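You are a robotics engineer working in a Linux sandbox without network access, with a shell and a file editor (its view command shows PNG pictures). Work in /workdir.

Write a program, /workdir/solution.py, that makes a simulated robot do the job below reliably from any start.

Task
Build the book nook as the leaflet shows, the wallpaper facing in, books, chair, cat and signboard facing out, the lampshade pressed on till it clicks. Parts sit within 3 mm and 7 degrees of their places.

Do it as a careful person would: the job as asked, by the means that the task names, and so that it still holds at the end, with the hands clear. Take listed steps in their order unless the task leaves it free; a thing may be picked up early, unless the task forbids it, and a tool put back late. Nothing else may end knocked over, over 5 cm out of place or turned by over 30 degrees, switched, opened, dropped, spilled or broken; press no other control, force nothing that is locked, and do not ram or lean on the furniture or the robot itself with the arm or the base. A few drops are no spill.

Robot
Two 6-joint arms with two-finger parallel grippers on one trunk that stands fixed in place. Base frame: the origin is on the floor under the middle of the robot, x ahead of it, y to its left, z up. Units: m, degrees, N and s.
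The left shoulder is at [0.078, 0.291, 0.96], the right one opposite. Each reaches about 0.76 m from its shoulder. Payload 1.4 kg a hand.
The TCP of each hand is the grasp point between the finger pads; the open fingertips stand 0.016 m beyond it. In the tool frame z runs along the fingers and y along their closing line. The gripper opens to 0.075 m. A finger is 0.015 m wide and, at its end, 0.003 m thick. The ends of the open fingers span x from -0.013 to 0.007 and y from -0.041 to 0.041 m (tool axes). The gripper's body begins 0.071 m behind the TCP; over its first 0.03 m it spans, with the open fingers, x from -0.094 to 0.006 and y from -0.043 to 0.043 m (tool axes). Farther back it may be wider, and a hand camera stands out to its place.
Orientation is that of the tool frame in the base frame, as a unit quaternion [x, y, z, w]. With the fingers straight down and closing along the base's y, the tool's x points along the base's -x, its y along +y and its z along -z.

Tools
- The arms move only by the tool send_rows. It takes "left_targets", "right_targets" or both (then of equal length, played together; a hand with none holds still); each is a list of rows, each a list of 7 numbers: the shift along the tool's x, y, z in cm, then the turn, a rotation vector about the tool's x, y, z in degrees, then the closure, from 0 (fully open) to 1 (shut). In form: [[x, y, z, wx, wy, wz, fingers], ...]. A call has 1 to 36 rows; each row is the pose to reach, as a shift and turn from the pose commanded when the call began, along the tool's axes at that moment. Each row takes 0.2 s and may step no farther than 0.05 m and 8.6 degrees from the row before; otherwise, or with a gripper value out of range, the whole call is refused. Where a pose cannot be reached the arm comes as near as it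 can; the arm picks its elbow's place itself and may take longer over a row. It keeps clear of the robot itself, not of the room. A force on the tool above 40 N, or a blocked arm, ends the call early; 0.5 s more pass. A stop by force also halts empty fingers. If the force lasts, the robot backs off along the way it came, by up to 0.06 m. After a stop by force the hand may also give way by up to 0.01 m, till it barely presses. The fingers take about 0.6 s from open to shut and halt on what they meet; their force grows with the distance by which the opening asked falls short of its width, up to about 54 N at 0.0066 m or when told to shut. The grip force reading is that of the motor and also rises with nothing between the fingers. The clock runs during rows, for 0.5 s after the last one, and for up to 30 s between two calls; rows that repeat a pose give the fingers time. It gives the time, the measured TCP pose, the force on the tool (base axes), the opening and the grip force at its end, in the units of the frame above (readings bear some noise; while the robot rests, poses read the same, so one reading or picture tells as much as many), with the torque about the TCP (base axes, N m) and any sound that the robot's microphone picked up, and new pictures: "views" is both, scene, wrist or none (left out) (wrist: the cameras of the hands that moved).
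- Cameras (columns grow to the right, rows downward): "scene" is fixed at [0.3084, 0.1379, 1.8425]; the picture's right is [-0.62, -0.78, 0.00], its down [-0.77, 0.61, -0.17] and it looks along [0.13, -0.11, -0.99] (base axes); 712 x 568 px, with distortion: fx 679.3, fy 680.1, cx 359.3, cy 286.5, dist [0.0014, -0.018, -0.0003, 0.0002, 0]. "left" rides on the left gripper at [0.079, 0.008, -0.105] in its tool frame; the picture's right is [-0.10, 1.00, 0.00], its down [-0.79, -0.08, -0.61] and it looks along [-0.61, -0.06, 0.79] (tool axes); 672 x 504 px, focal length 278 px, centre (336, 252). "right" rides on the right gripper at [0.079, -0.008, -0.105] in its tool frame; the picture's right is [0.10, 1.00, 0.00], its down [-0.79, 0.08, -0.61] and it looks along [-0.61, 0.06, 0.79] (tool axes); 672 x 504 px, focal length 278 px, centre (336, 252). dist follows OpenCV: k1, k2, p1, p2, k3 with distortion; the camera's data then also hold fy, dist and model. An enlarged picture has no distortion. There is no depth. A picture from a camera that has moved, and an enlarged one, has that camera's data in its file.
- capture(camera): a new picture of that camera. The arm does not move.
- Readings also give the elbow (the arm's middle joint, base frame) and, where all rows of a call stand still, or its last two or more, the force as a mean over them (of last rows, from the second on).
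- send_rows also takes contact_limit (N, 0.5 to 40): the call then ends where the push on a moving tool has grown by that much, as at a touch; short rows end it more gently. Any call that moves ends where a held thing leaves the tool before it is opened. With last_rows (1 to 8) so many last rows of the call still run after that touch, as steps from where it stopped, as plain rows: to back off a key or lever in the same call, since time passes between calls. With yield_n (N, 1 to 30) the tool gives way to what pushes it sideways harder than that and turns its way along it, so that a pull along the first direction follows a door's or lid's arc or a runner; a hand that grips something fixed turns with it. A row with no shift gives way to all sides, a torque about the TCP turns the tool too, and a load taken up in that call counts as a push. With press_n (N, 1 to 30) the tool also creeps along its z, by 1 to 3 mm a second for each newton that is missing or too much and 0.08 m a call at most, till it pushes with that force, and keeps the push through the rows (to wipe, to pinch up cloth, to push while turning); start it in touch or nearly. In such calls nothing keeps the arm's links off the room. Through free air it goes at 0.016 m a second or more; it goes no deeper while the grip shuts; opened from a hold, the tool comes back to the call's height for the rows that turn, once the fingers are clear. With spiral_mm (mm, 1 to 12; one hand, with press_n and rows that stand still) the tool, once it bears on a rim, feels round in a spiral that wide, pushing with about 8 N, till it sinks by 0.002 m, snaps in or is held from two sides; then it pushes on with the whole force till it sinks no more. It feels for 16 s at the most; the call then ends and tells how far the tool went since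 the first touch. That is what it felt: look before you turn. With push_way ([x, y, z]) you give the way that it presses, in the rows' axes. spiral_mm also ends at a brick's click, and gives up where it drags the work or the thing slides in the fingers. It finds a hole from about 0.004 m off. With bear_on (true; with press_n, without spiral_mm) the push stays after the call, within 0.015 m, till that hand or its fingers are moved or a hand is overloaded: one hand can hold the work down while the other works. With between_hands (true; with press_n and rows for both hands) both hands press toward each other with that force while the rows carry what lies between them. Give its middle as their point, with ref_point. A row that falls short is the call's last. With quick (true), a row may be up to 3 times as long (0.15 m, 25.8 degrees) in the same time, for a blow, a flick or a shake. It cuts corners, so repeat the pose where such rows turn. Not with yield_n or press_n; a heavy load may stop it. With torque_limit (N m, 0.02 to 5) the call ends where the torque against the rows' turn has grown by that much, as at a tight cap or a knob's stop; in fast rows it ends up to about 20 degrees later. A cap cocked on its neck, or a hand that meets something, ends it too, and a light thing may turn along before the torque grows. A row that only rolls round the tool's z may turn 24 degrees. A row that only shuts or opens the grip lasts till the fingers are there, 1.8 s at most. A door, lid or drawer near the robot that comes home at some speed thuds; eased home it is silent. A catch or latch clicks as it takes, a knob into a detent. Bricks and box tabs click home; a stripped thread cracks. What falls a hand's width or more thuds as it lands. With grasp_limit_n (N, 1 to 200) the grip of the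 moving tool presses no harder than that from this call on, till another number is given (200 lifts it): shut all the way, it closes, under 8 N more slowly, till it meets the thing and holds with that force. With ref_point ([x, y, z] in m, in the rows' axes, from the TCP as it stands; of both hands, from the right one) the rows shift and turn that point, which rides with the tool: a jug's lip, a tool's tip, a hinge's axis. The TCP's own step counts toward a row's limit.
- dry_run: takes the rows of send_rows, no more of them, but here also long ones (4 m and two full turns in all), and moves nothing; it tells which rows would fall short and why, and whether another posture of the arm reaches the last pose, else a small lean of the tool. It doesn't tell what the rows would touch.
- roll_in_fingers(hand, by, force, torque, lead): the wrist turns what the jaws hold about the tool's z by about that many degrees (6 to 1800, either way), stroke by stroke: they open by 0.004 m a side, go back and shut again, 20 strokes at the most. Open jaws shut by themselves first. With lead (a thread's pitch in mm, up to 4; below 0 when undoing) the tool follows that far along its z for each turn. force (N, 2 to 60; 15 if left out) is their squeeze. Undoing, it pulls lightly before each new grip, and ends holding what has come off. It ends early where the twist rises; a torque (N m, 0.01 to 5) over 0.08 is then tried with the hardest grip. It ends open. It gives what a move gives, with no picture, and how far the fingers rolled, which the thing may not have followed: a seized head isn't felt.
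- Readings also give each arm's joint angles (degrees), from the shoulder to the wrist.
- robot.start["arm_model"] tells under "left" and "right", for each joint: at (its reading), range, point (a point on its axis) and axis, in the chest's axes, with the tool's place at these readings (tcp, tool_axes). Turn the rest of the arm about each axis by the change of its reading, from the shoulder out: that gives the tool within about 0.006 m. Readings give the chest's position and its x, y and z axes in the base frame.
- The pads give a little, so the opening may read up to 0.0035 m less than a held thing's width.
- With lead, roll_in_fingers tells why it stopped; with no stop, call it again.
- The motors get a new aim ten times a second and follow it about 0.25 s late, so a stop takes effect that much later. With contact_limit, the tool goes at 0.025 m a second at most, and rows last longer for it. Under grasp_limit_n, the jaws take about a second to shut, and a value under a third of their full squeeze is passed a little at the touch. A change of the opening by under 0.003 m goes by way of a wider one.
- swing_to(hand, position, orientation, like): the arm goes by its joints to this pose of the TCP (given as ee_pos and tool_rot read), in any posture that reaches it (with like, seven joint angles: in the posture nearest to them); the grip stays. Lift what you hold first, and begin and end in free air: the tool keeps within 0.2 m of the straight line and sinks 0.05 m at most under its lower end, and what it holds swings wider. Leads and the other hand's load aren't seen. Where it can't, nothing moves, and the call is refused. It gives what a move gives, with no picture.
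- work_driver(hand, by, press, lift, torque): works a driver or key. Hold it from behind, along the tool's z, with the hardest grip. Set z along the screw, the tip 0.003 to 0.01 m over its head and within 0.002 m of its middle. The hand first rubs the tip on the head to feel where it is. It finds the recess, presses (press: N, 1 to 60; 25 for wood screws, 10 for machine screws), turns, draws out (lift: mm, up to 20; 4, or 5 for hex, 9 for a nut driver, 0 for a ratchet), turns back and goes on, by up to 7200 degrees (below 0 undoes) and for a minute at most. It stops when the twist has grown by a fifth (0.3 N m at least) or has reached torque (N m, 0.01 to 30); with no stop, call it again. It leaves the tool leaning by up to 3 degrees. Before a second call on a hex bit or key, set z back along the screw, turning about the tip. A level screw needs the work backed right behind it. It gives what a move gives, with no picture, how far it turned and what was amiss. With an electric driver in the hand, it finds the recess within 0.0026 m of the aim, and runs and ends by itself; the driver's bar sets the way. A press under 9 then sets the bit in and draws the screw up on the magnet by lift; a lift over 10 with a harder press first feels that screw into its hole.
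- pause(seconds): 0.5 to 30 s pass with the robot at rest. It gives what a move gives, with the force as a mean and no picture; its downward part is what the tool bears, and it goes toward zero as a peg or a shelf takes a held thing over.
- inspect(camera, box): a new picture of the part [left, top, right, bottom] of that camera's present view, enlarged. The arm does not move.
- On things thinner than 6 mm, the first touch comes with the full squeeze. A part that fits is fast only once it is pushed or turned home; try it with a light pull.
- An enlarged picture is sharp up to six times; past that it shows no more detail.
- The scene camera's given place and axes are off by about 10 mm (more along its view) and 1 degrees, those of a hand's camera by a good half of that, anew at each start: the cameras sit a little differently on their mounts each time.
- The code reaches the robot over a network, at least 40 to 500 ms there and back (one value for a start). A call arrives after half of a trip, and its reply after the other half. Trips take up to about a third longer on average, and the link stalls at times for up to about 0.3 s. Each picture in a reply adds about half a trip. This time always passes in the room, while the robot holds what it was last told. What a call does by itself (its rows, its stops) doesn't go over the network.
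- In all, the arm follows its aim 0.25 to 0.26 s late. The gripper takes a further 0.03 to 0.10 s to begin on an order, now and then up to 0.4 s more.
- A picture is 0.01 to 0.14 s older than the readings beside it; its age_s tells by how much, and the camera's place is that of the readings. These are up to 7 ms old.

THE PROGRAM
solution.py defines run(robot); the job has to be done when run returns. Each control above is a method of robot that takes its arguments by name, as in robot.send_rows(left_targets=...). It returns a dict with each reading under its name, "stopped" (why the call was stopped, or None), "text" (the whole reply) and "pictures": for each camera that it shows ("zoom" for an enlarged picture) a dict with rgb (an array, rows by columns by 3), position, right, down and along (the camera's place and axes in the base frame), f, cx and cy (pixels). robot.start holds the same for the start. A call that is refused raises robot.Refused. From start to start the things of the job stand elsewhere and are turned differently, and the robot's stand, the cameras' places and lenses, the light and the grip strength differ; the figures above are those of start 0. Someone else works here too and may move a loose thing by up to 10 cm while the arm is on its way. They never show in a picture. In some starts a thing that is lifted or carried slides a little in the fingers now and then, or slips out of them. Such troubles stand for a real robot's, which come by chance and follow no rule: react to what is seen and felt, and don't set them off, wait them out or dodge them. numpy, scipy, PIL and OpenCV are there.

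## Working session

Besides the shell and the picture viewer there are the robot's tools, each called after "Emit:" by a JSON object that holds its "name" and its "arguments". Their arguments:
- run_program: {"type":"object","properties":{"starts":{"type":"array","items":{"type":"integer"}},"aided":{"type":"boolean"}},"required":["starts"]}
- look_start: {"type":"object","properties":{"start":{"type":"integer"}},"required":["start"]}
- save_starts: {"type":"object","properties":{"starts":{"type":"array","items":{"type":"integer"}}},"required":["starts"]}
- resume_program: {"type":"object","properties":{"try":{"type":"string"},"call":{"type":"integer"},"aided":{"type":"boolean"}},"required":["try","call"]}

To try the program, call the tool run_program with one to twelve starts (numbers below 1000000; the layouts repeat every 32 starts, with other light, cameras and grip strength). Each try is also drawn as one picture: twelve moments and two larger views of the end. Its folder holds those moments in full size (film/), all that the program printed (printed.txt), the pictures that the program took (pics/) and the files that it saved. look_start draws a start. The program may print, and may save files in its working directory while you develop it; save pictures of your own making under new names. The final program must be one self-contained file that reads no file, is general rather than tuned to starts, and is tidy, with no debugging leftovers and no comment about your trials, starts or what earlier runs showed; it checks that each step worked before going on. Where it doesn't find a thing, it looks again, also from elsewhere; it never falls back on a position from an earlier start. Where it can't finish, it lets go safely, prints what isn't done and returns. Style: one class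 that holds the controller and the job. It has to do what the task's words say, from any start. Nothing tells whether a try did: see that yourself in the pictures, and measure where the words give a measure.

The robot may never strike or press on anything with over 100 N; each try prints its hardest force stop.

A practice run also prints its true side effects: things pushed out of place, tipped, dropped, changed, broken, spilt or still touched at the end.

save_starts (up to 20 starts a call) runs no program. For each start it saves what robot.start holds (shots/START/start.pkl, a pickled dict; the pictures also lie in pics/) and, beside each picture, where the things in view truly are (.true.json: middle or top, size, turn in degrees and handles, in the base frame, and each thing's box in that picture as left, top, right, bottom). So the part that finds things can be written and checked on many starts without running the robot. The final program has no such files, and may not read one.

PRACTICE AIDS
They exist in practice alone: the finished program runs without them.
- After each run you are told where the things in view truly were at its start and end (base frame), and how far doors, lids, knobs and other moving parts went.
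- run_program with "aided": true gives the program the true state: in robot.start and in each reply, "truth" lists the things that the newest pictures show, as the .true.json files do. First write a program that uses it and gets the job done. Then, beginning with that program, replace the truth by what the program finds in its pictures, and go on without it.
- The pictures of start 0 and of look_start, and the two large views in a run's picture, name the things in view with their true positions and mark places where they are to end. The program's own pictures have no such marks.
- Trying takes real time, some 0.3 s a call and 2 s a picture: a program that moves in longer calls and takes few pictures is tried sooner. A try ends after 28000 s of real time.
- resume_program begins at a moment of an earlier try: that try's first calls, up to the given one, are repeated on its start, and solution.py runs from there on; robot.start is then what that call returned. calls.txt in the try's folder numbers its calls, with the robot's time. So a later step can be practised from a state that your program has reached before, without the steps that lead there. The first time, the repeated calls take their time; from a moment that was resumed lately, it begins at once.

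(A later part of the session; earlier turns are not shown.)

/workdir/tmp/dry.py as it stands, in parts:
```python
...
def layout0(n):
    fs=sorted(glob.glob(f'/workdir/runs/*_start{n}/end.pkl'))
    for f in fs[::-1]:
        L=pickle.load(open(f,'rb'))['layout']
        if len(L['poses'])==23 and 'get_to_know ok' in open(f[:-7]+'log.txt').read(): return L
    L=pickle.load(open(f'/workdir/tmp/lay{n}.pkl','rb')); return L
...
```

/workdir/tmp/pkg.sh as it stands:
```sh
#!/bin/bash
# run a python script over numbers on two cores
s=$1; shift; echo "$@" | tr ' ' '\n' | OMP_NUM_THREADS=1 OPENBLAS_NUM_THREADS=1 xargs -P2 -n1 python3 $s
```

```bash
cd /workdir && sed -i 's/for f in fs\[::-1\]:/for f in fs[::-1]:/' tmp/dry.py && FAST=1 tmp/pkg.sh tmp/dry.py $(seq 12 21) | cut -c1-700
```

```text
12 ok sim 480s pics 146 cpu 20s 
    back bea l l8 c0.2 STOW[0.46 0.49] | floor l l8 c0.2 SLIDE[0.49 0.06]147>[0.41 0.1 ]-168  | armchair r l22 c0.1 STOW[ 0.52 -0.14] | window w l l15 c0.9+0.2+0.0 | picture  l l22 c0.4+0.3+0.0 | clock wa l l0 c0.4+0.1+0.0 | back bea l l8 c0.0+0.1+1.1 | front be l l0 c0.3+0.1+0.0
13 ok sim 476s pics 146 cpu 22s 
    front be l l8 c0.3 STOW[0.43 0.55] | floor l l8 c0.3 SLIDE[0.46 0.13]-87>[0.43 0.14]-75  | armchair l l47 c2.7 STOW[ 0.58 -0.11] | window w l l22 c0.6+0.3+0.0 | picture  l l8 c0.3+0.1+0.0 | clock wa l l15 c0.3+0.2+0.0 | back bea l l8 c0.2+0.2+1.1 | front be l l8 c0.0+0.1+0.0
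14 ok sim 496s pics 151 cpu 17s 
    front be l l15 c0.2 STOW[0.55 0.4 ] | back bea l l8 c0.2 STOW[0.52 0.46] | floor l l22 c0.4 SLIDE[0.51 0.04]92>[0.39 0.04]80  | armchair r l38 c0.9 STOW[0.52 0.04] | window w l l30 c1.4+0.3+0.0 | picture  l l15 c0.3+0.2+0.0 | clock wa l l0 c0.4+0.1+0.0 | back bea l l8 c0.1+0.2+1.1 | front be l l15 c0.1+0.2+0.0
15 ok sim 520s pics 157 cpu 19s 
    front be l l8 c0.2 STOW[0.43 0.55] | back bea r l15 c0.2 STOW[ 0.58 -0.29] | floor l l15 c0.4 SLIDE[0.52 0.08]101>[0.37 0.02]89  | armchair r l38 c0.7 STOW[ 0.43 -0.32] | clock wa l l8 c0.3 SLIDE[0.55 0.29]-96>[0.51 0.29]-126  | window w l l15 c0.2+0.2+0.0 | picture  l l22 c0.3+0.3+0.0 | clock wa l l8 c0.2 SLIDE[0.51 0.29]-126>[0.51 0.29]-104  | clock wa l l8 c0.3+0.1+0.0 | back bea r l15 c0.0+0.1+1.1 | front be l l15 c0.0+0.2+0.0
16 ok sim 480s pics 146 cpu 17s 
    front be r l8 c0.2 STOW[ 0.52 -0.38] | back bea l l15 c0.2 STOW[0.55 0.43] | floor l l30 c0.7 SLIDE[0.54 0.04]-94>[0.41 0.04]26  | window w l l22 c3.4+0.2+0.0 | picture  l l8 c0.3+0.1+0.0 | clock wa l l22 c0.4+0.2+0.0 | back bea l l15 c0.1+0.2+1.1 | front be r l15 c0.0+0.1+0.0
17 ok sim 503s pics 157 cpu 18s 
    front be l l15 c0.2 STOW[0.55 0.4 ] | back bea l l8 c0.2 STOW[0.43 0.52] | floor l l30 c0.5 SLIDE[0.58 0.02]-95>[ 0.41 -0.01]-83  | armchair r l30 c1.0 STOW[ 0.61 -0.35] | clock wa l l15 c0.2 SLIDE[0.57 0.24]-128>[0.51 0.24]-83  | window w l l38 c1.1+0.3+0.1 | picture  l l8 c0.2+0.1+0.0 | clock wa l l8 c0.2 SLIDE[0.52 0.24]-83>[0.54 0.24]-104  | clock wa l l43 c1.3+0.6+0.0 | back bea l l22 c0.1+0.2+1.1 | front be l l15 c0.1+0.1+0.0
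18 ok sim 495s pics 152 cpu 15s 
    front be l l8 c0.2 STOW[0.46 0.58] | back bea l l22 c0.5 STOW[0.58 0.49] | floor l l15 c0.3 SLIDE[0.56 0.1 ]-95>[0.43 0.07]-83  | clock wa l l15 c0.5 SLIDE[0.56 0.3 ]-92>[0.58 0.3 ]-32  | window w l l30 c0.4+0.5+0.0 | picture  l l22 c0.2+0.1+0.0 | clock wa l l15 c0.2 SLIDE[0.58 0.3 ]-32>[0.55 0.31]-92  | clock wa l l30 c0.7+0.3+0.0 | back bea l l22 c0.1+0.2+1.1 | front be l l8 c0.0+0.1+0.0
19 ok sim 486s pics 151 cpu 23s 
    front be l l8 c0.2 STOW[0.4  0.64] | back bea l l15 c0.3 STOW[0.52 0.52] | armchair l l22 c0.3 STOW[ 0.31 -0.14] | floor l l8 c0.4 SLIDE[0.56 0.22]-1>[0.37 0.17]-91  | window w l l0 c2.2+0.6+0.0 | picture  l l8 c0.4+0.0+0.0 | clock wa l l8 c0.2+0.2+0.0 | back bea l l15 c0.1+0.3+1.1 | front be l l8 c0.1+0.2+0.0
20 ok sim 509s pics 157 cpu 21s 
    front be l l8 c0.2 STOW[0.52 0.46] | back bea l l8 c0.2 STOW[0.31 0.28] | floor l l8 c0.3 SLIDE[0.51 0.08]-80>[0.37 0.07]-80  | armchair r l43 c0.9 STOW[ 0.55 -0.02] | clock wa l l8 c0.2 SLIDE[0.55 0.3 ]-127>[0.49 0.3 ]-82  | window w l l15 c0.3+0.2+0.0 | picture  l l8 c0.3+0.1+0.0 | clock wa l l8 c0.3 SLIDE[0.49 0.3 ]-82>[0.51 0.3 ]-103  | clock wa l l15 c0.3+0.3+0.0 | back bea l l8 c0.3+0.1+1.1 | front be l l8 c0.1+0.1+0.0
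21 ok sim 490s pics 152 cpu 20s 
    back bea l l8 c0.2 STOW[0.52 0.46] | floor r l22 c0.3 SLIDE[0.45 0.08]-89>[0.39 0.1 ]-77  | armchair r l15 c0.6 STOW[ 0.55 -0.29] | clock wa l l8 c0.3 SLIDE[0.52 0.29]-101>[0.52 0.29]-56  | window w l l22 c0.3+0.3+0.0 | picture  l l8 c0.2+0.1+0.0 | clock wa l l8 c0.2 SLIDE[0.52 0.29]-56>[0.52 0.3 ]-77  | clock wa l l15 c0.4+0.2+0.0 | back bea l l8 c0.1+0.2+1.1 | front be l l8 c0.2+0.1+0.0
```

```bash
cd /workdir; wc -l src/*.py; sed -n 1,430p src/job.py
```

```text
   208 src/arm.py
   133 src/belief.py
   174 src/eyes.py
    93 src/geom.py
  1157 src/job.py
   273 src/kit.py
   246 src/room.py
   296 src/vision.py
  2580 total


# ---------------------------------------------------------------- the job

SEARCH_ORDER = ["floor", "wall rack", "leaflet", "small rack", "back beam", "front beam", "armchair", "blue shelf",
                "green shelf", "red shelf", "table disc", "lampshade", "teapot", "footstool", "pot plant", "lamp stand",
                "table leg"]
MISTAKEN_TURNS = {"floor": 2, "wall rack": 4, "small rack": 2, "armchair": 4, "teapot": 12}
NEARBY = from_vectors(np.array(list(itertools.product((-4, -2, 0, 2, 4), (-4, -2, 0, 2, 4), (0,)))) * MM)
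SLACK, PLAY = 5 * MM, np.array([0.5 * MM, 0.5 * MM, 0.2 * MM, 2.5 * RAD, 0.2 * RAD, 0.5 * RAD])
MOST_STEPS, MOST_TROUBLES, MOST_SLIDES, MOST_RIGHTINGS = 120, 8, 12, 5
FRONTED = ("leaflet", "wall rack", "small rack")
SIDED = ("red shelf", "green shelf", "blue shelf", "armchair", "teapot")


class Trouble(Exception):
    """A step did not go as planned; perhaps a thing has to be searched for anew."""

    def __init__(self, text, lost=None):
        super().__init__(text)
        self.lost = lost


class BookNook:
    def __init__(self, robot):
        self.robot, self.belief, self.random = robot, Belief(), np.random.default_rng(0)
        self.arms = [Arm(robot.start, side, self.belief) for side in ("left", "right")]
        self.scene = SceneCamera(robot.start, self.belief)
        self.things = {kind.name: Thing(kind, self.belief) for kind in kit()}
        self.floor, self.parts = self.things["floor"], list(self.things.values())[4:]
        self.rack, self.shade, self.mat, self.unsure = self.things["wall rack"], self.things["lampshade"], None, set()
        self.clicked, self.setbacks = False, (Trouble, robot.Refused, ValueError)
        self.site, self.home, self.berth, self.ready, self.leaving = None, None, None, False, False
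        self.lost, self.ghosts, self.troubles, self.slides, self.rightings = set(), [], 0, 0, 0

    # ------------------------------------------------------------ driving the arms

    def send(self, arm, aims, closure=None):
        """Plays rows to these poses, which are given as the motors read them."""
        arm.closure = arm.closure if closure is None else closure
        for first in range(0, len(aims), 36):
            rows = [[*(to_vector(inv(arm.aim) @ aim) * ROW).tolist(), arm.closure] for aim in aims[first:first + 36]]
            reply = self.robot.send_rows(**{arm.side + "_targets": rows})
            arm.note(reply)
            arm.aim, heard = aims[first + len(rows) - 1], reply["text"].partition("heard")[2]
            self.clicked |= arm.load is self.shade and ("snap" in heard or "click" in heard)
            halted = reply["stopped"] or "out of reach" in reply["text"] and "out of reach"
            if halted:
                arm.aim, arm.adrift = arm.forward(arm.angles + arm.lag), True
            if arm.load and arm.gap < max(arm.held_gap - 3 * MM, 1.5 * MM):
                raise Trouble(f"the {arm.load.name} left the hand", arm.load)
            if halted:
                raise Trouble(f"the {arm.side} arm stopped: {halted}")

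    def swing(self, arm, aim):
        arm.note(self.robot.swing_to(hand=arm.side, position=aim[:3, 3].tolist(),
                                     orientation=Rotation.from_matrix(aim[:3, :3]).as_quat().tolist()))
        arm.aim, arm.adrift = aim, False

    def play(self, arm, angles, closure=None):
        """Sends rows to these aims of the joints, with more rows where a step is too long."""
        rows, last = [], arm.aim
        for aim in map(arm.forward, np.clip(angles, arm.limits[0] + 0.5 * RAD, arm.limits[1] - 0.5 * RAD)):
            way = to_vector(inv(last) @ aim)
            count = math.ceil(max(np.linalg.norm(way[:3]) / 0.045, np.linalg.norm(way[3:]) / (8.3 * RAD), 1e-6))
            rows += [blend(last, aim, (k + 1) / count) for k in range(count)]
            last = aim
        self.send(arm, rows, closure)

    def go(self, arm, target, step=0.012):
        """A straight move through free air to a true pose."""
        start, here = arm.angles, arm.pose
        way = to_vector(inv(here) @ target)
        shares = eased(2 + math.ceil(max(np.linalg.norm(way[:3]) / step, np.linalg.norm(way[3:]) / (4 * RAD))))
        angles = arm.motor_angles(np.array([blend(here, target, share) for share in np.r_[0, shares]]))
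        self.play(arm, angles + arm.lead(angles[-1], start))
        arm.learn_lag(start)

    def follow(self, arm, states, closure=None):
        """Goes through free air along these states, one in each row."""
        angles = np.r_[[arm.angles], arm.motor_angles(poses_of(states))]
        before = angles[np.maximum(np.arange(len(angles)) - 2, 0)]
        self.play(arm, (angles + arm.lead(angles, before))[1:], closure)
        arm.learn_lag(before[-1])

    def press(self, arm, stations, point, step, yielding=-UP, onward=False):
        """Goes through true poses, each with the force that a point, given in the tool's frame, is to exert.

        A force that is just a number bears down. The joints' friction is allowed for as if the point were yielding
        in this direction. Onward, the push of the last call goes on unbroken.
        """
        poses, forces = ([one] for one in (arm.pressing if onward else (arm.pose, np.zeros(3))))
        for target, force in stations:
            here, felt, force = poses[-1], forces[-1], force if np.ndim(force) else -force * UP
            turned = np.linalg.norm(to_vector(inv(here) @ target)[3:])
            count = math.ceil(max(math.dist(apply(here, point), apply(target, point)) / step, 0.06 * turned / step,
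                                  np.abs((force - felt) / (0.5, 0.5, 3)).max(), 1))
            poses += [blend(here, target, (k + 1) / count) for k in range(count)]
            forces += [felt + (force - felt) * (k + 1) / count for k in range(count)]
        angles, farther = (arm.motor_angles(shift(*yielding * far) @ np.array(poses)) for far in (0, 1.5 * MM))
        rows = np.arange(len(angles))
        ways = angles[np.maximum(rows, 2).clip(0, rows[-1])] - angles[np.maximum(rows - 2, 0)]
        ways += (farther - angles) * np.any(forces, axis=1)[:, None]
        arm.pressing = poses[-1], forces[-1]
        self.play(arm, (angles + arm.lead(ways, 0) + [arm.bend(q, force, point) for q, force in zip(angles, forces)])[onward:])
        self.belief.fade(arm.side + " slop", np.full(6, 0.7), np.full(6, 0.06 * RAD))

    def relax(self, arm):
        """Takes back all push but a little downward, so that the hand stays where it is when it lets go."""
        aim, slack = arm.solve(arm.aim)[0], arm.angles + arm.lag + arm.bend(arm.angles, -0.8 * UP, TIP)
        self.play(arm, [(aim + slack) / 2, slack])

    def set_gap(self, arm, gap):
        self.send(arm, [arm.aim], float(np.clip(1 - gap / OPEN, 0, 1)))

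    # ------------------------------------------------------------ seeing

    def bodies(self, without=()):
        return [thing.body for thing in self.things.values() if thing.known and thing not in without] + [ROBOT_STAND]

    def with_load(self, thing):
        return [thing] + [part for part in self.parts if part.parent is thing]

    def wobbly(self, board):
        """The walls on a board that can lean in their slots: all but those that a beam ties together."""
        tied = [name for part in self.parts if part.seated for name in part.kind.on]
        return [part for part in self.with_load(board)[1:] if part.name.endswith("wall") and part.name not in tied]

    def free_arms(self):
        return [arm for arm in self.arms if not arm.load]

    def obstacles(self, arm):
        """All that a hand must keep clear of on its way. An arm that holds something fences off its whole side."""
        return self.bodies([arm.load]) + self.ghosts + [other.fence for other in self.arms if other is not arm and other.load]

    def hands(self):
        return [body for arm in self.arms for body in arm.bodies]

    def picture(self, eye, points=None, rim=12):
        """A new view, enlarged to these points."""
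        eye.lens.pose, low, high = eye.camera, np.zeros(2), eye.lens.size
        if points is not None:
            pixels = eye.lens.project(points)
            low, high = np.maximum(pixels.min(0) - rim, 0), np.minimum(pixels.max(0) + rim, eye.lens.size)
        half = np.clip(((high - low) / eye.lens.size).max(), 1 / 5, 1) * eye.lens.size / 2
        middle = np.clip((low + high) / 2, half, eye.lens.size - half)
        reply = self.robot.inspect(camera=eye.side, box=[int(v) for v in np.r_[middle - half, middle + half]])
        picture = reply["pictures"]["zoom"]
        if eye.balance is None:
            eye.balance = mat_balance(picture["rgb"])
        return View(picture, eye.camera, eye.balance)

    def expected(self, eye, thing):
        """Derivative and covariance of a thing's pose as this camera sees it."""
        _, slope = self.belief.linear(lambda: inv(eye.camera) @ thing.pose, eye.eye_keys + thing.keys)
        return slope, self.belief.variance(slope) + np.diag(spread(0.1, 0.1, 0.05, 0.05) ** 2)

    def outline(self, eye, *things):
        """Points that a picture must take in to show these things wherever they may be."""
        points = []
        for thing in things:
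            slack = 2.5 * np.sqrt(np.diag(self.expected(eye, thing)[1])[:3].max()) + 2 * MM
            middle = (thing.shape.low + thing.shape.high) / 2
            points.append(apply(thing.pose, thing.shape.corners + slack * np.sign(thing.shape.corners - middle)))
        return np.concatenate(points)

    def fit(self, eye, view, thing, more=np.zeros(6), apart=()):
        """Lays a thing and its load onto a view, within what is known of its place and this much more."""
        view.pose, group = eye.camera, [one for one in self.with_load(thing) if one not in apart]
        prior = self.expected(eye, thing)[1] + as_root(more) @ as_root(more).T
        bodies = [one.body for one in group]
        fit = Fit(view, bodies, prior, in_line(view.eye, bodies, self.bodies(group) + self.hands()) + [BACKDROP])
        return fit.search(int(np.clip(3 * blur_of(view, bodies, prior), 6, 90)))

    def colour(self, view, thing, motion):
        """How well the colours in a view agree with a thing after this motion; at most 0.6."""
        group = self.with_load(thing)
        colours = Colours(view, in_line(view.eye, [thing.body], self.bodies(group) + self.hands()))
        return min(colours.scores([Body(one.shape, motion @ one.pose) for one in group], count=250)[0][0], 0.6)

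    def accept(self, eye, view, thing, fit):
        """Learns from a fit. A hand's camera always sees the held part alike, so its size there counts for little."""
        error = (0.4 if thing.parent is eye else 0.12) * MM
        self.belief.learn(self.expected(eye, thing)[0], *with_model_error(fit, view.eye, thing.body, error))

    def match(self, eye, view, thing, wider, enough, apart=()):
        """Finds a thing in a view and learns from it. If it is not where expected, the wider spreads are tried."""
        best, used = self.fit(eye, view, thing, apart=apart), np.zeros(6)
        for more in wider:
            if best.support < 0.8:
                fit = self.fit(eye, view, thing, more, apart)
                if fit.support > best.support + 0.08:
                    best, used = fit, more
        plain = best.support >= enough - 0.15 * (thing is self.floor and best.count > 300)
        if best.count < 25 or not plain and best.support + self.colour(view, thing, best.motion) < max(enough, 0.6) + 0.2:
            return False
        thing.loosen(used)
        self.accept(eye, view, thing, best)
        return True

    def see(self, eye, view, thing, *wider, enough=0.6):
        """Finds a thing with all that stands on it; walls that may lean in their slots are found on their own."""
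        walls = self.wobbly(thing)
        found = thing is self.floor and walls and self.match(eye, view, thing, wider, enough, walls)
        for wall in walls:
            self.match(eye, view, wall, [PLAY], 0.75)
        return found or self.match(eye, view, thing, wider, enough)

    def bearing(self, eye, thing, at):
        """What the colours in a view tell of a thing's pose: its direction and, roughly, its turn."""
        sight, size = unit(apply(inv(at), eye.camera[:3, 3])), np.ptp(thing.shape.corners, axis=0).max()
        information = np.zeros((6, 6))
        information[:3, :3] = (np.eye(3) - np.outer(sight, sight)) / (2 * MM + 0.02 * size) ** 2
        information[5, 5] = 1 / (2 * RAD + 5 * MM / size) ** 2
        return information

    def assume(self, eye, thing, at):
        """Takes a thing to stand on the table where this camera seems to show it."""
        thing.put(None, at, spread(100, 0.3, 0.05, 30 if thing.kind.symmetry else 0.05))
        self.belief.learn(self.expected(eye, thing)[0], self.bearing(eye, thing, at), np.zeros(6))

    def recognise(self, eye, view, thing, at, trust=0.0):
        """How well a view shows a thing near this pose, in the best of the turns that look alike, and its pose there.

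        Trust favours the given turn. In doubt, the leaflet and the racks face the robot, for whom they were set out.
        """
        count, found = MISTAKEN_TURNS.get(thing.name, 1), []
        for k in range(count):
            self.assume(eye, thing, at @ turn(2, 2 * math.pi * k / count))
            fit = self.fit(eye, view, thing)
            there = fit.motion @ thing.pose
            place = view.on_level(view.project(there[:3, 3]), at[2, 3])
            merit = (fit.count > 25) * (fit.support + self.colour(view, thing, fit.motion))
            merit += trust * (k == 0) - 0.2 * (thing.name in FRONTED and there[0, 1] < 0.5)
            found.append((merit, upright(*place, yaw_of(there))))
        thing.local = None
        return max(found, key=lambda entry: entry[0])

    def find(self, thing, eye, view):
        """Searches a whole view for a loose thing by its colours, and makes sure of it in enlarged views."""
        thing.local, view.pose = None, eye.camera
        group = [Body(one.shape, np.eye(4) if one is thing else one.relative) for one in self.with_load(thing)]
        colours, tried = Colours(view, self.bodies() + self.hands()), []
        for score, at in colours.search(group, thing.kind.symmetry, self.mat):
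            if score > 0.2 and not any(merit > 1.15 for merit, *_ in tried):
                self.assume(eye, thing, at)
                zoom = self.picture(eye, self.outline(eye, *self.with_load(thing)))
                tried.append((*self.recognise(eye, zoom, thing, at), zoom))
        merit, at, zoom = max(tried, key=lambda entry: entry[0], default=(0, None, None))
        if merit > 0.85:
            self.assume(eye, thing, at)
            self.see(eye, zoom, thing, enough=0.3)
            self.unsure |= {thing.name} & set(SIDED)
        return thing.known

    def survey(self):
        """Finds with the fixed camera all that it shows."""
        view = self.picture(self.scene)
        self.mat = outline_of_mat(view)
        for thing in self.things.values():
            thing.local = None
        for name, (rack, x, y) in RACKED.items():
            self.things[name].put(self.things[rack], shift(x * MM, y * MM), spread(0.4, 0.2, 0.5, 0.3))
        for name in SEARCH_ORDER:
            self.find(self.things[name], self.scene, view)

    def see_fingers(self, arm):
        """Finds where the hand's camera truly sits from the open fingers in its picture."""
        body = arm.bodies[0]
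        view = self.picture(arm, apply(body.pose, grid((-10, 10), (-55, 55), (-35, 28), pitch=200)))
        slope = self.belief.linear(lambda: inv(arm.camera) @ arm.pose, arm.eye_keys)[1]
        fit = Fit(view, [body], self.belief.variance(slope) + np.diag(spread(0.3, 0.3, 0.1, 0.1) ** 2)).search(60)
        if fit.support > 0.6:
            weaken = np.linalg.inv(np.eye(6) + fit.evidence @ np.diag(spread(0.5, 0.5, 1.5, 1.5) ** 2))
            self.belief.learn(slope, weaken @ fit.evidence, weaken @ (fit.evidence + fit.prior) @ fit.vector)
        return fit.support > 0.6

    def viewpoints(self, arm, middle, ground):
        """Poses near a point that the empty hand can take at ease, well above this height."""
        states = np.r_[middle[:2], ground, math.atan2(*(middle - arm.base)[1::-1]), 0] + self.random.uniform(
            (-0.3, -0.28, 0.04, -1.9, -0.3), (0.15, 0.28, 0.2, 1.9, 0.8), (6000, 5))
        poses = poses_of(states)
        _, joints, stretch = arm.solve(poses)
        poses = poses[(joints > 8 * RAD) & (stretch > 15 * MM) & (states[:, 0] > 0.25)][:900]
        return poses[Room(self.obstacles(arm), ground).clearance(poses, self.hand_cloud(arm, OPEN)) > 0.025]

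    def shown(self, arm, poses, points, room):
        """For each pose of the hand and each point, whether the hand's camera would show it."""
        cameras = poses @ arm.mount
        x, y, z = np.einsum("nji,nkj->ink", cameras[:, :3, :3], points - cameras[:, None, :3, 3])
        shown = (np.abs(x) < 0.8 * z) & (y < -0.12 * z) & (y > -0.7 * z)
        i, k = np.nonzero(shown)
        shown[i, k] = room.in_sight(cameras[i, :3, 3], points[k])
        return shown

    def calibrate(self, arm):
        """Learns an arm's errors from views of the floor plate out of very different postures."""
        middle = self.floor.pose[:3, 3]
        poses = self.viewpoints(arm, middle, TABLE_Z + 0.14)
        poses = poses[self.shown(arm, poses, middle[None], Room(self.bodies([self.floor])))[:, 0]]
        distance = np.linalg.norm((poses @ arm.mount)[:, :3, 3] - middle, axis=1)
        poses = poses[distance < np.percentile(distance, 70)]
        q, chosen, fingers, views = arm.solve(poses)[0], [], False, 0
        for _ in range(5):
            apart = np.linalg.norm((q[:, None] - q[chosen]) * (3, 2, 1.5, 1.5, 1.5, 0.7), axis=2).min(1, initial=9)
            chosen.append(int(np.argmax(apart)))
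        for k in sorted(chosen, key=lambda k: q[k, 5]):
            self.travel(arm, poses[k], OPEN)
            view = self.picture(arm, self.outline(arm, self.floor) if views else None)
            fingers = fingers or self.see_fingers(arm)
            self.glimpse(arm, view, self.floor)
            views += self.see(arm, view, self.floor)
        return fingers and views >= 3

    def glimpse(self, eye, view, thing):
        """Learns from the colours alone where a view shows a thing, if that is only roughly known."""
        view.pose = eye.camera
        slope, covariance = self.expected(eye, thing)
        if blur_of(view, [thing.body], covariance) > 12:
            colours = Colours(view, self.hands())
            score, at = colours.align([Body(thing.shape, np.eye(4))], thing.pose, 2 * covariance, 1600, 9)
            information = self.bearing(eye, thing, at) + np.diag(spread(10, 10, 3, 3) ** -2.0)
            if score > 0.3:
                self.belief.learn(slope, information, information @ to_vector(inv(thing.pose) @ at))

    def face(self, part):
        """Takes a free hand to where its camera sees a part well from before or behind, and tells which."""
        low, high = part.shape.low, part.shape.high
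        middle, room = apply(part.pose, (0, 0, high[2] / 2)), Room(self.bodies([part]))
        faces, options = apply(part.pose, [(0, low[1], high[2] / 2), (0, high[1], high[2] / 2)]), []
        for arm in self.free_arms():
            poses = self.viewpoints(arm, middle, TABLE_Z + 0.03)
            sight = (poses @ arm.mount)[:, :3, 3] - middle
            facing = unit(sight) @ part.pose[:3, 1]
            shown = self.shown(arm, poses, faces, room)[np.arange(len(poses)), np.int32(facing > 0)]
            merit = shown * np.minimum(np.abs(facing), 0.6) / np.maximum(np.linalg.norm(sight, axis=1), 0.17)
            options += [(merit[k], arm, poses[k]) for k in np.argsort(-merit)[:3] if merit[k]]
        for _, arm, target in sorted(options, key=lambda option: -option[0]):
            if self.way(arm, state_of(target, arm), OPEN) is not None:
                self.travel(arm, target, OPEN)
                return arm
        return None

    def examine(self, part):
        """Tells from close by which way a part faces."""
        arm = self.face(part)
        if not arm:
            raise Trouble(f"the {part.name} cannot be seen from close by", part)
        view = self.picture(arm, self.outline(arm, part), 25)
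        merit, at = self.recognise(arm, view, part, part.pose, 0.06)
        self.assume(arm, part, at)
        if merit < 0.75:
            raise Trouble(f"the {part.name} is not where it was", part)
        self.see(arm, view, part, enough=0.3)
        if part.name.endswith("shelf") and not books_in_front(view, part.pose):
            self.assume(arm, part, part.pose @ turn(2, math.pi))
            self.see(arm, view, part, enough=0.3)
        self.unsure.discard(part.name)

    def review(self):
        """Makes sure with the fixed camera that the loose things stand where they are believed to, or finds them anew."""
        self.park(*self.arms)
        view = self.picture(self.scene)
        loose = [thing for thing in self.things.values() if not thing.parent and not thing.seated]
        for thing in [thing for thing in loose if thing.known]:
            group = self.with_load(thing)
            score, seen = Colours(view, self.bodies(group) + self.hands()).scores([one.body for one in group], NEARBY)
            if thing in self.lost or seen.mean() > 0.5 and score.max() < 0.22:
                self.ghosts += [one.body for one in group]
                thing.local = None
        self.lost = set()
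        missing = [thing for thing in map(self.things.get, SEARCH_ORDER) if thing.local is None]
        self.explore([thing for thing in missing if not self.find(thing, self.scene, view)], view)
        self.ghosts = [body for body in self.ghosts if not self.things[body.name].known]

    def explore(self, missing, view):
        """Searches with the hands' cameras, first where the fixed camera does not see."""
        if not missing:
            return
        spots = np.stack(np.meshgrid(np.arange(0.25, 0.8, 0.04), np.arange(-0.6, 0.75, 0.04), TABLE_Z + 0.01), -1).reshape(-1, 3)
        room = Room(self.bodies())
        spots = spots[(inside(self.mat, spots) > -0.03) & room.in_sight(spots + UP, spots)]
        seen = view.inside(view.project(spots), 10) & (cast(view.eye, unit(spots - view.eye), self.bodies() + self.hands())[0] == np.inf)
        wanted = np.where(seen, 0.05, 1.0)
        options = [(arm, self.viewpoints(arm, arm.base + (0.45, 0, 0), TABLE_Z + 0.12)[:150]) for arm in self.free_arms()]
        shown = [self.shown(arm, poses, spots, room) & (np.linalg.norm(spots - poses[:, None, :3, 3], axis=2) < 0.38)
                 for arm, poses in options]
        for _ in range(8):
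            side = int(np.argmax([(some @ wanted).max() for some in shown]))
            (arm, poses), k = options[side], np.argmax(shown[side] @ wanted)
            wanted[shown[side][k]] *= 0.02
            self.travel(arm, poses[k], OPEN)
            view = self.picture(arm)
            missing = [thing for thing in missing if not self.find(thing, arm, view)]
            if not missing:
                return

    def get_to_know(self):
        """Finds all things, and the errors of the arms and cameras."""
        for arm in self.arms:
            self.swing(arm, tool_pose(arm.base + (0.22, arm.base[1] / 3, 0.06), arm.base[1], 0.1))
            self.follow(arm, paced(np.array([state_of(arm.pose, arm), arm.rest]), Room([]), finger_cloud(OPEN)), closure=0.0)
        for _ in range(3):
            self.survey()
            if self.floor.known:
                before = inv(self.scene.camera) @ self.floor.pose
                learnt = all([self.calibrate(arm) for arm in self.arms])
                self.park(*self.arms)
                view = self.picture(self.scene, self.outline(self.scene, self.floor))
                fit = self.fit(self.scene, view, self.floor, spread(3, 0, 0, 1))
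                after = fit.motion @ self.floor.pose
                moved = view.project(apply(after, self.floor.shape.corners)) - view.project(
                    apply(self.scene.camera @ before, self.floor.shape.corners))
                if learnt and fit.support > 0.6 and np.abs(moved).max() < 5:
                    self.mat = outline_of_mat(self.picture(self.scene))
                    return self.review()
            for eye in self.arms + [self.scene]:
                eye.forget()
        raise Trouble("the floor plate cannot be seen well enough")

    # ------------------------------------------------------------ planning

    def seat(self, part):
        """Where a part belongs: its place on the floor plate, shifted with the parts that carry it."""
        under = [self.things[name] for name in part.kind.on]
        shifts = [apply(one.relative @ inv(one.kind.seat), (*one.kind.seat[:2, 3], part.kind.seat[2, 3])) - one.kind.seat[:3, 3]
                  for one in under if one.seated]
        return self.floor.pose @ shift(*np.mean(shifts or [np.zeros(3)], 0)[:2]) @ part.kind.seat

    def nook(self, part, site):
```

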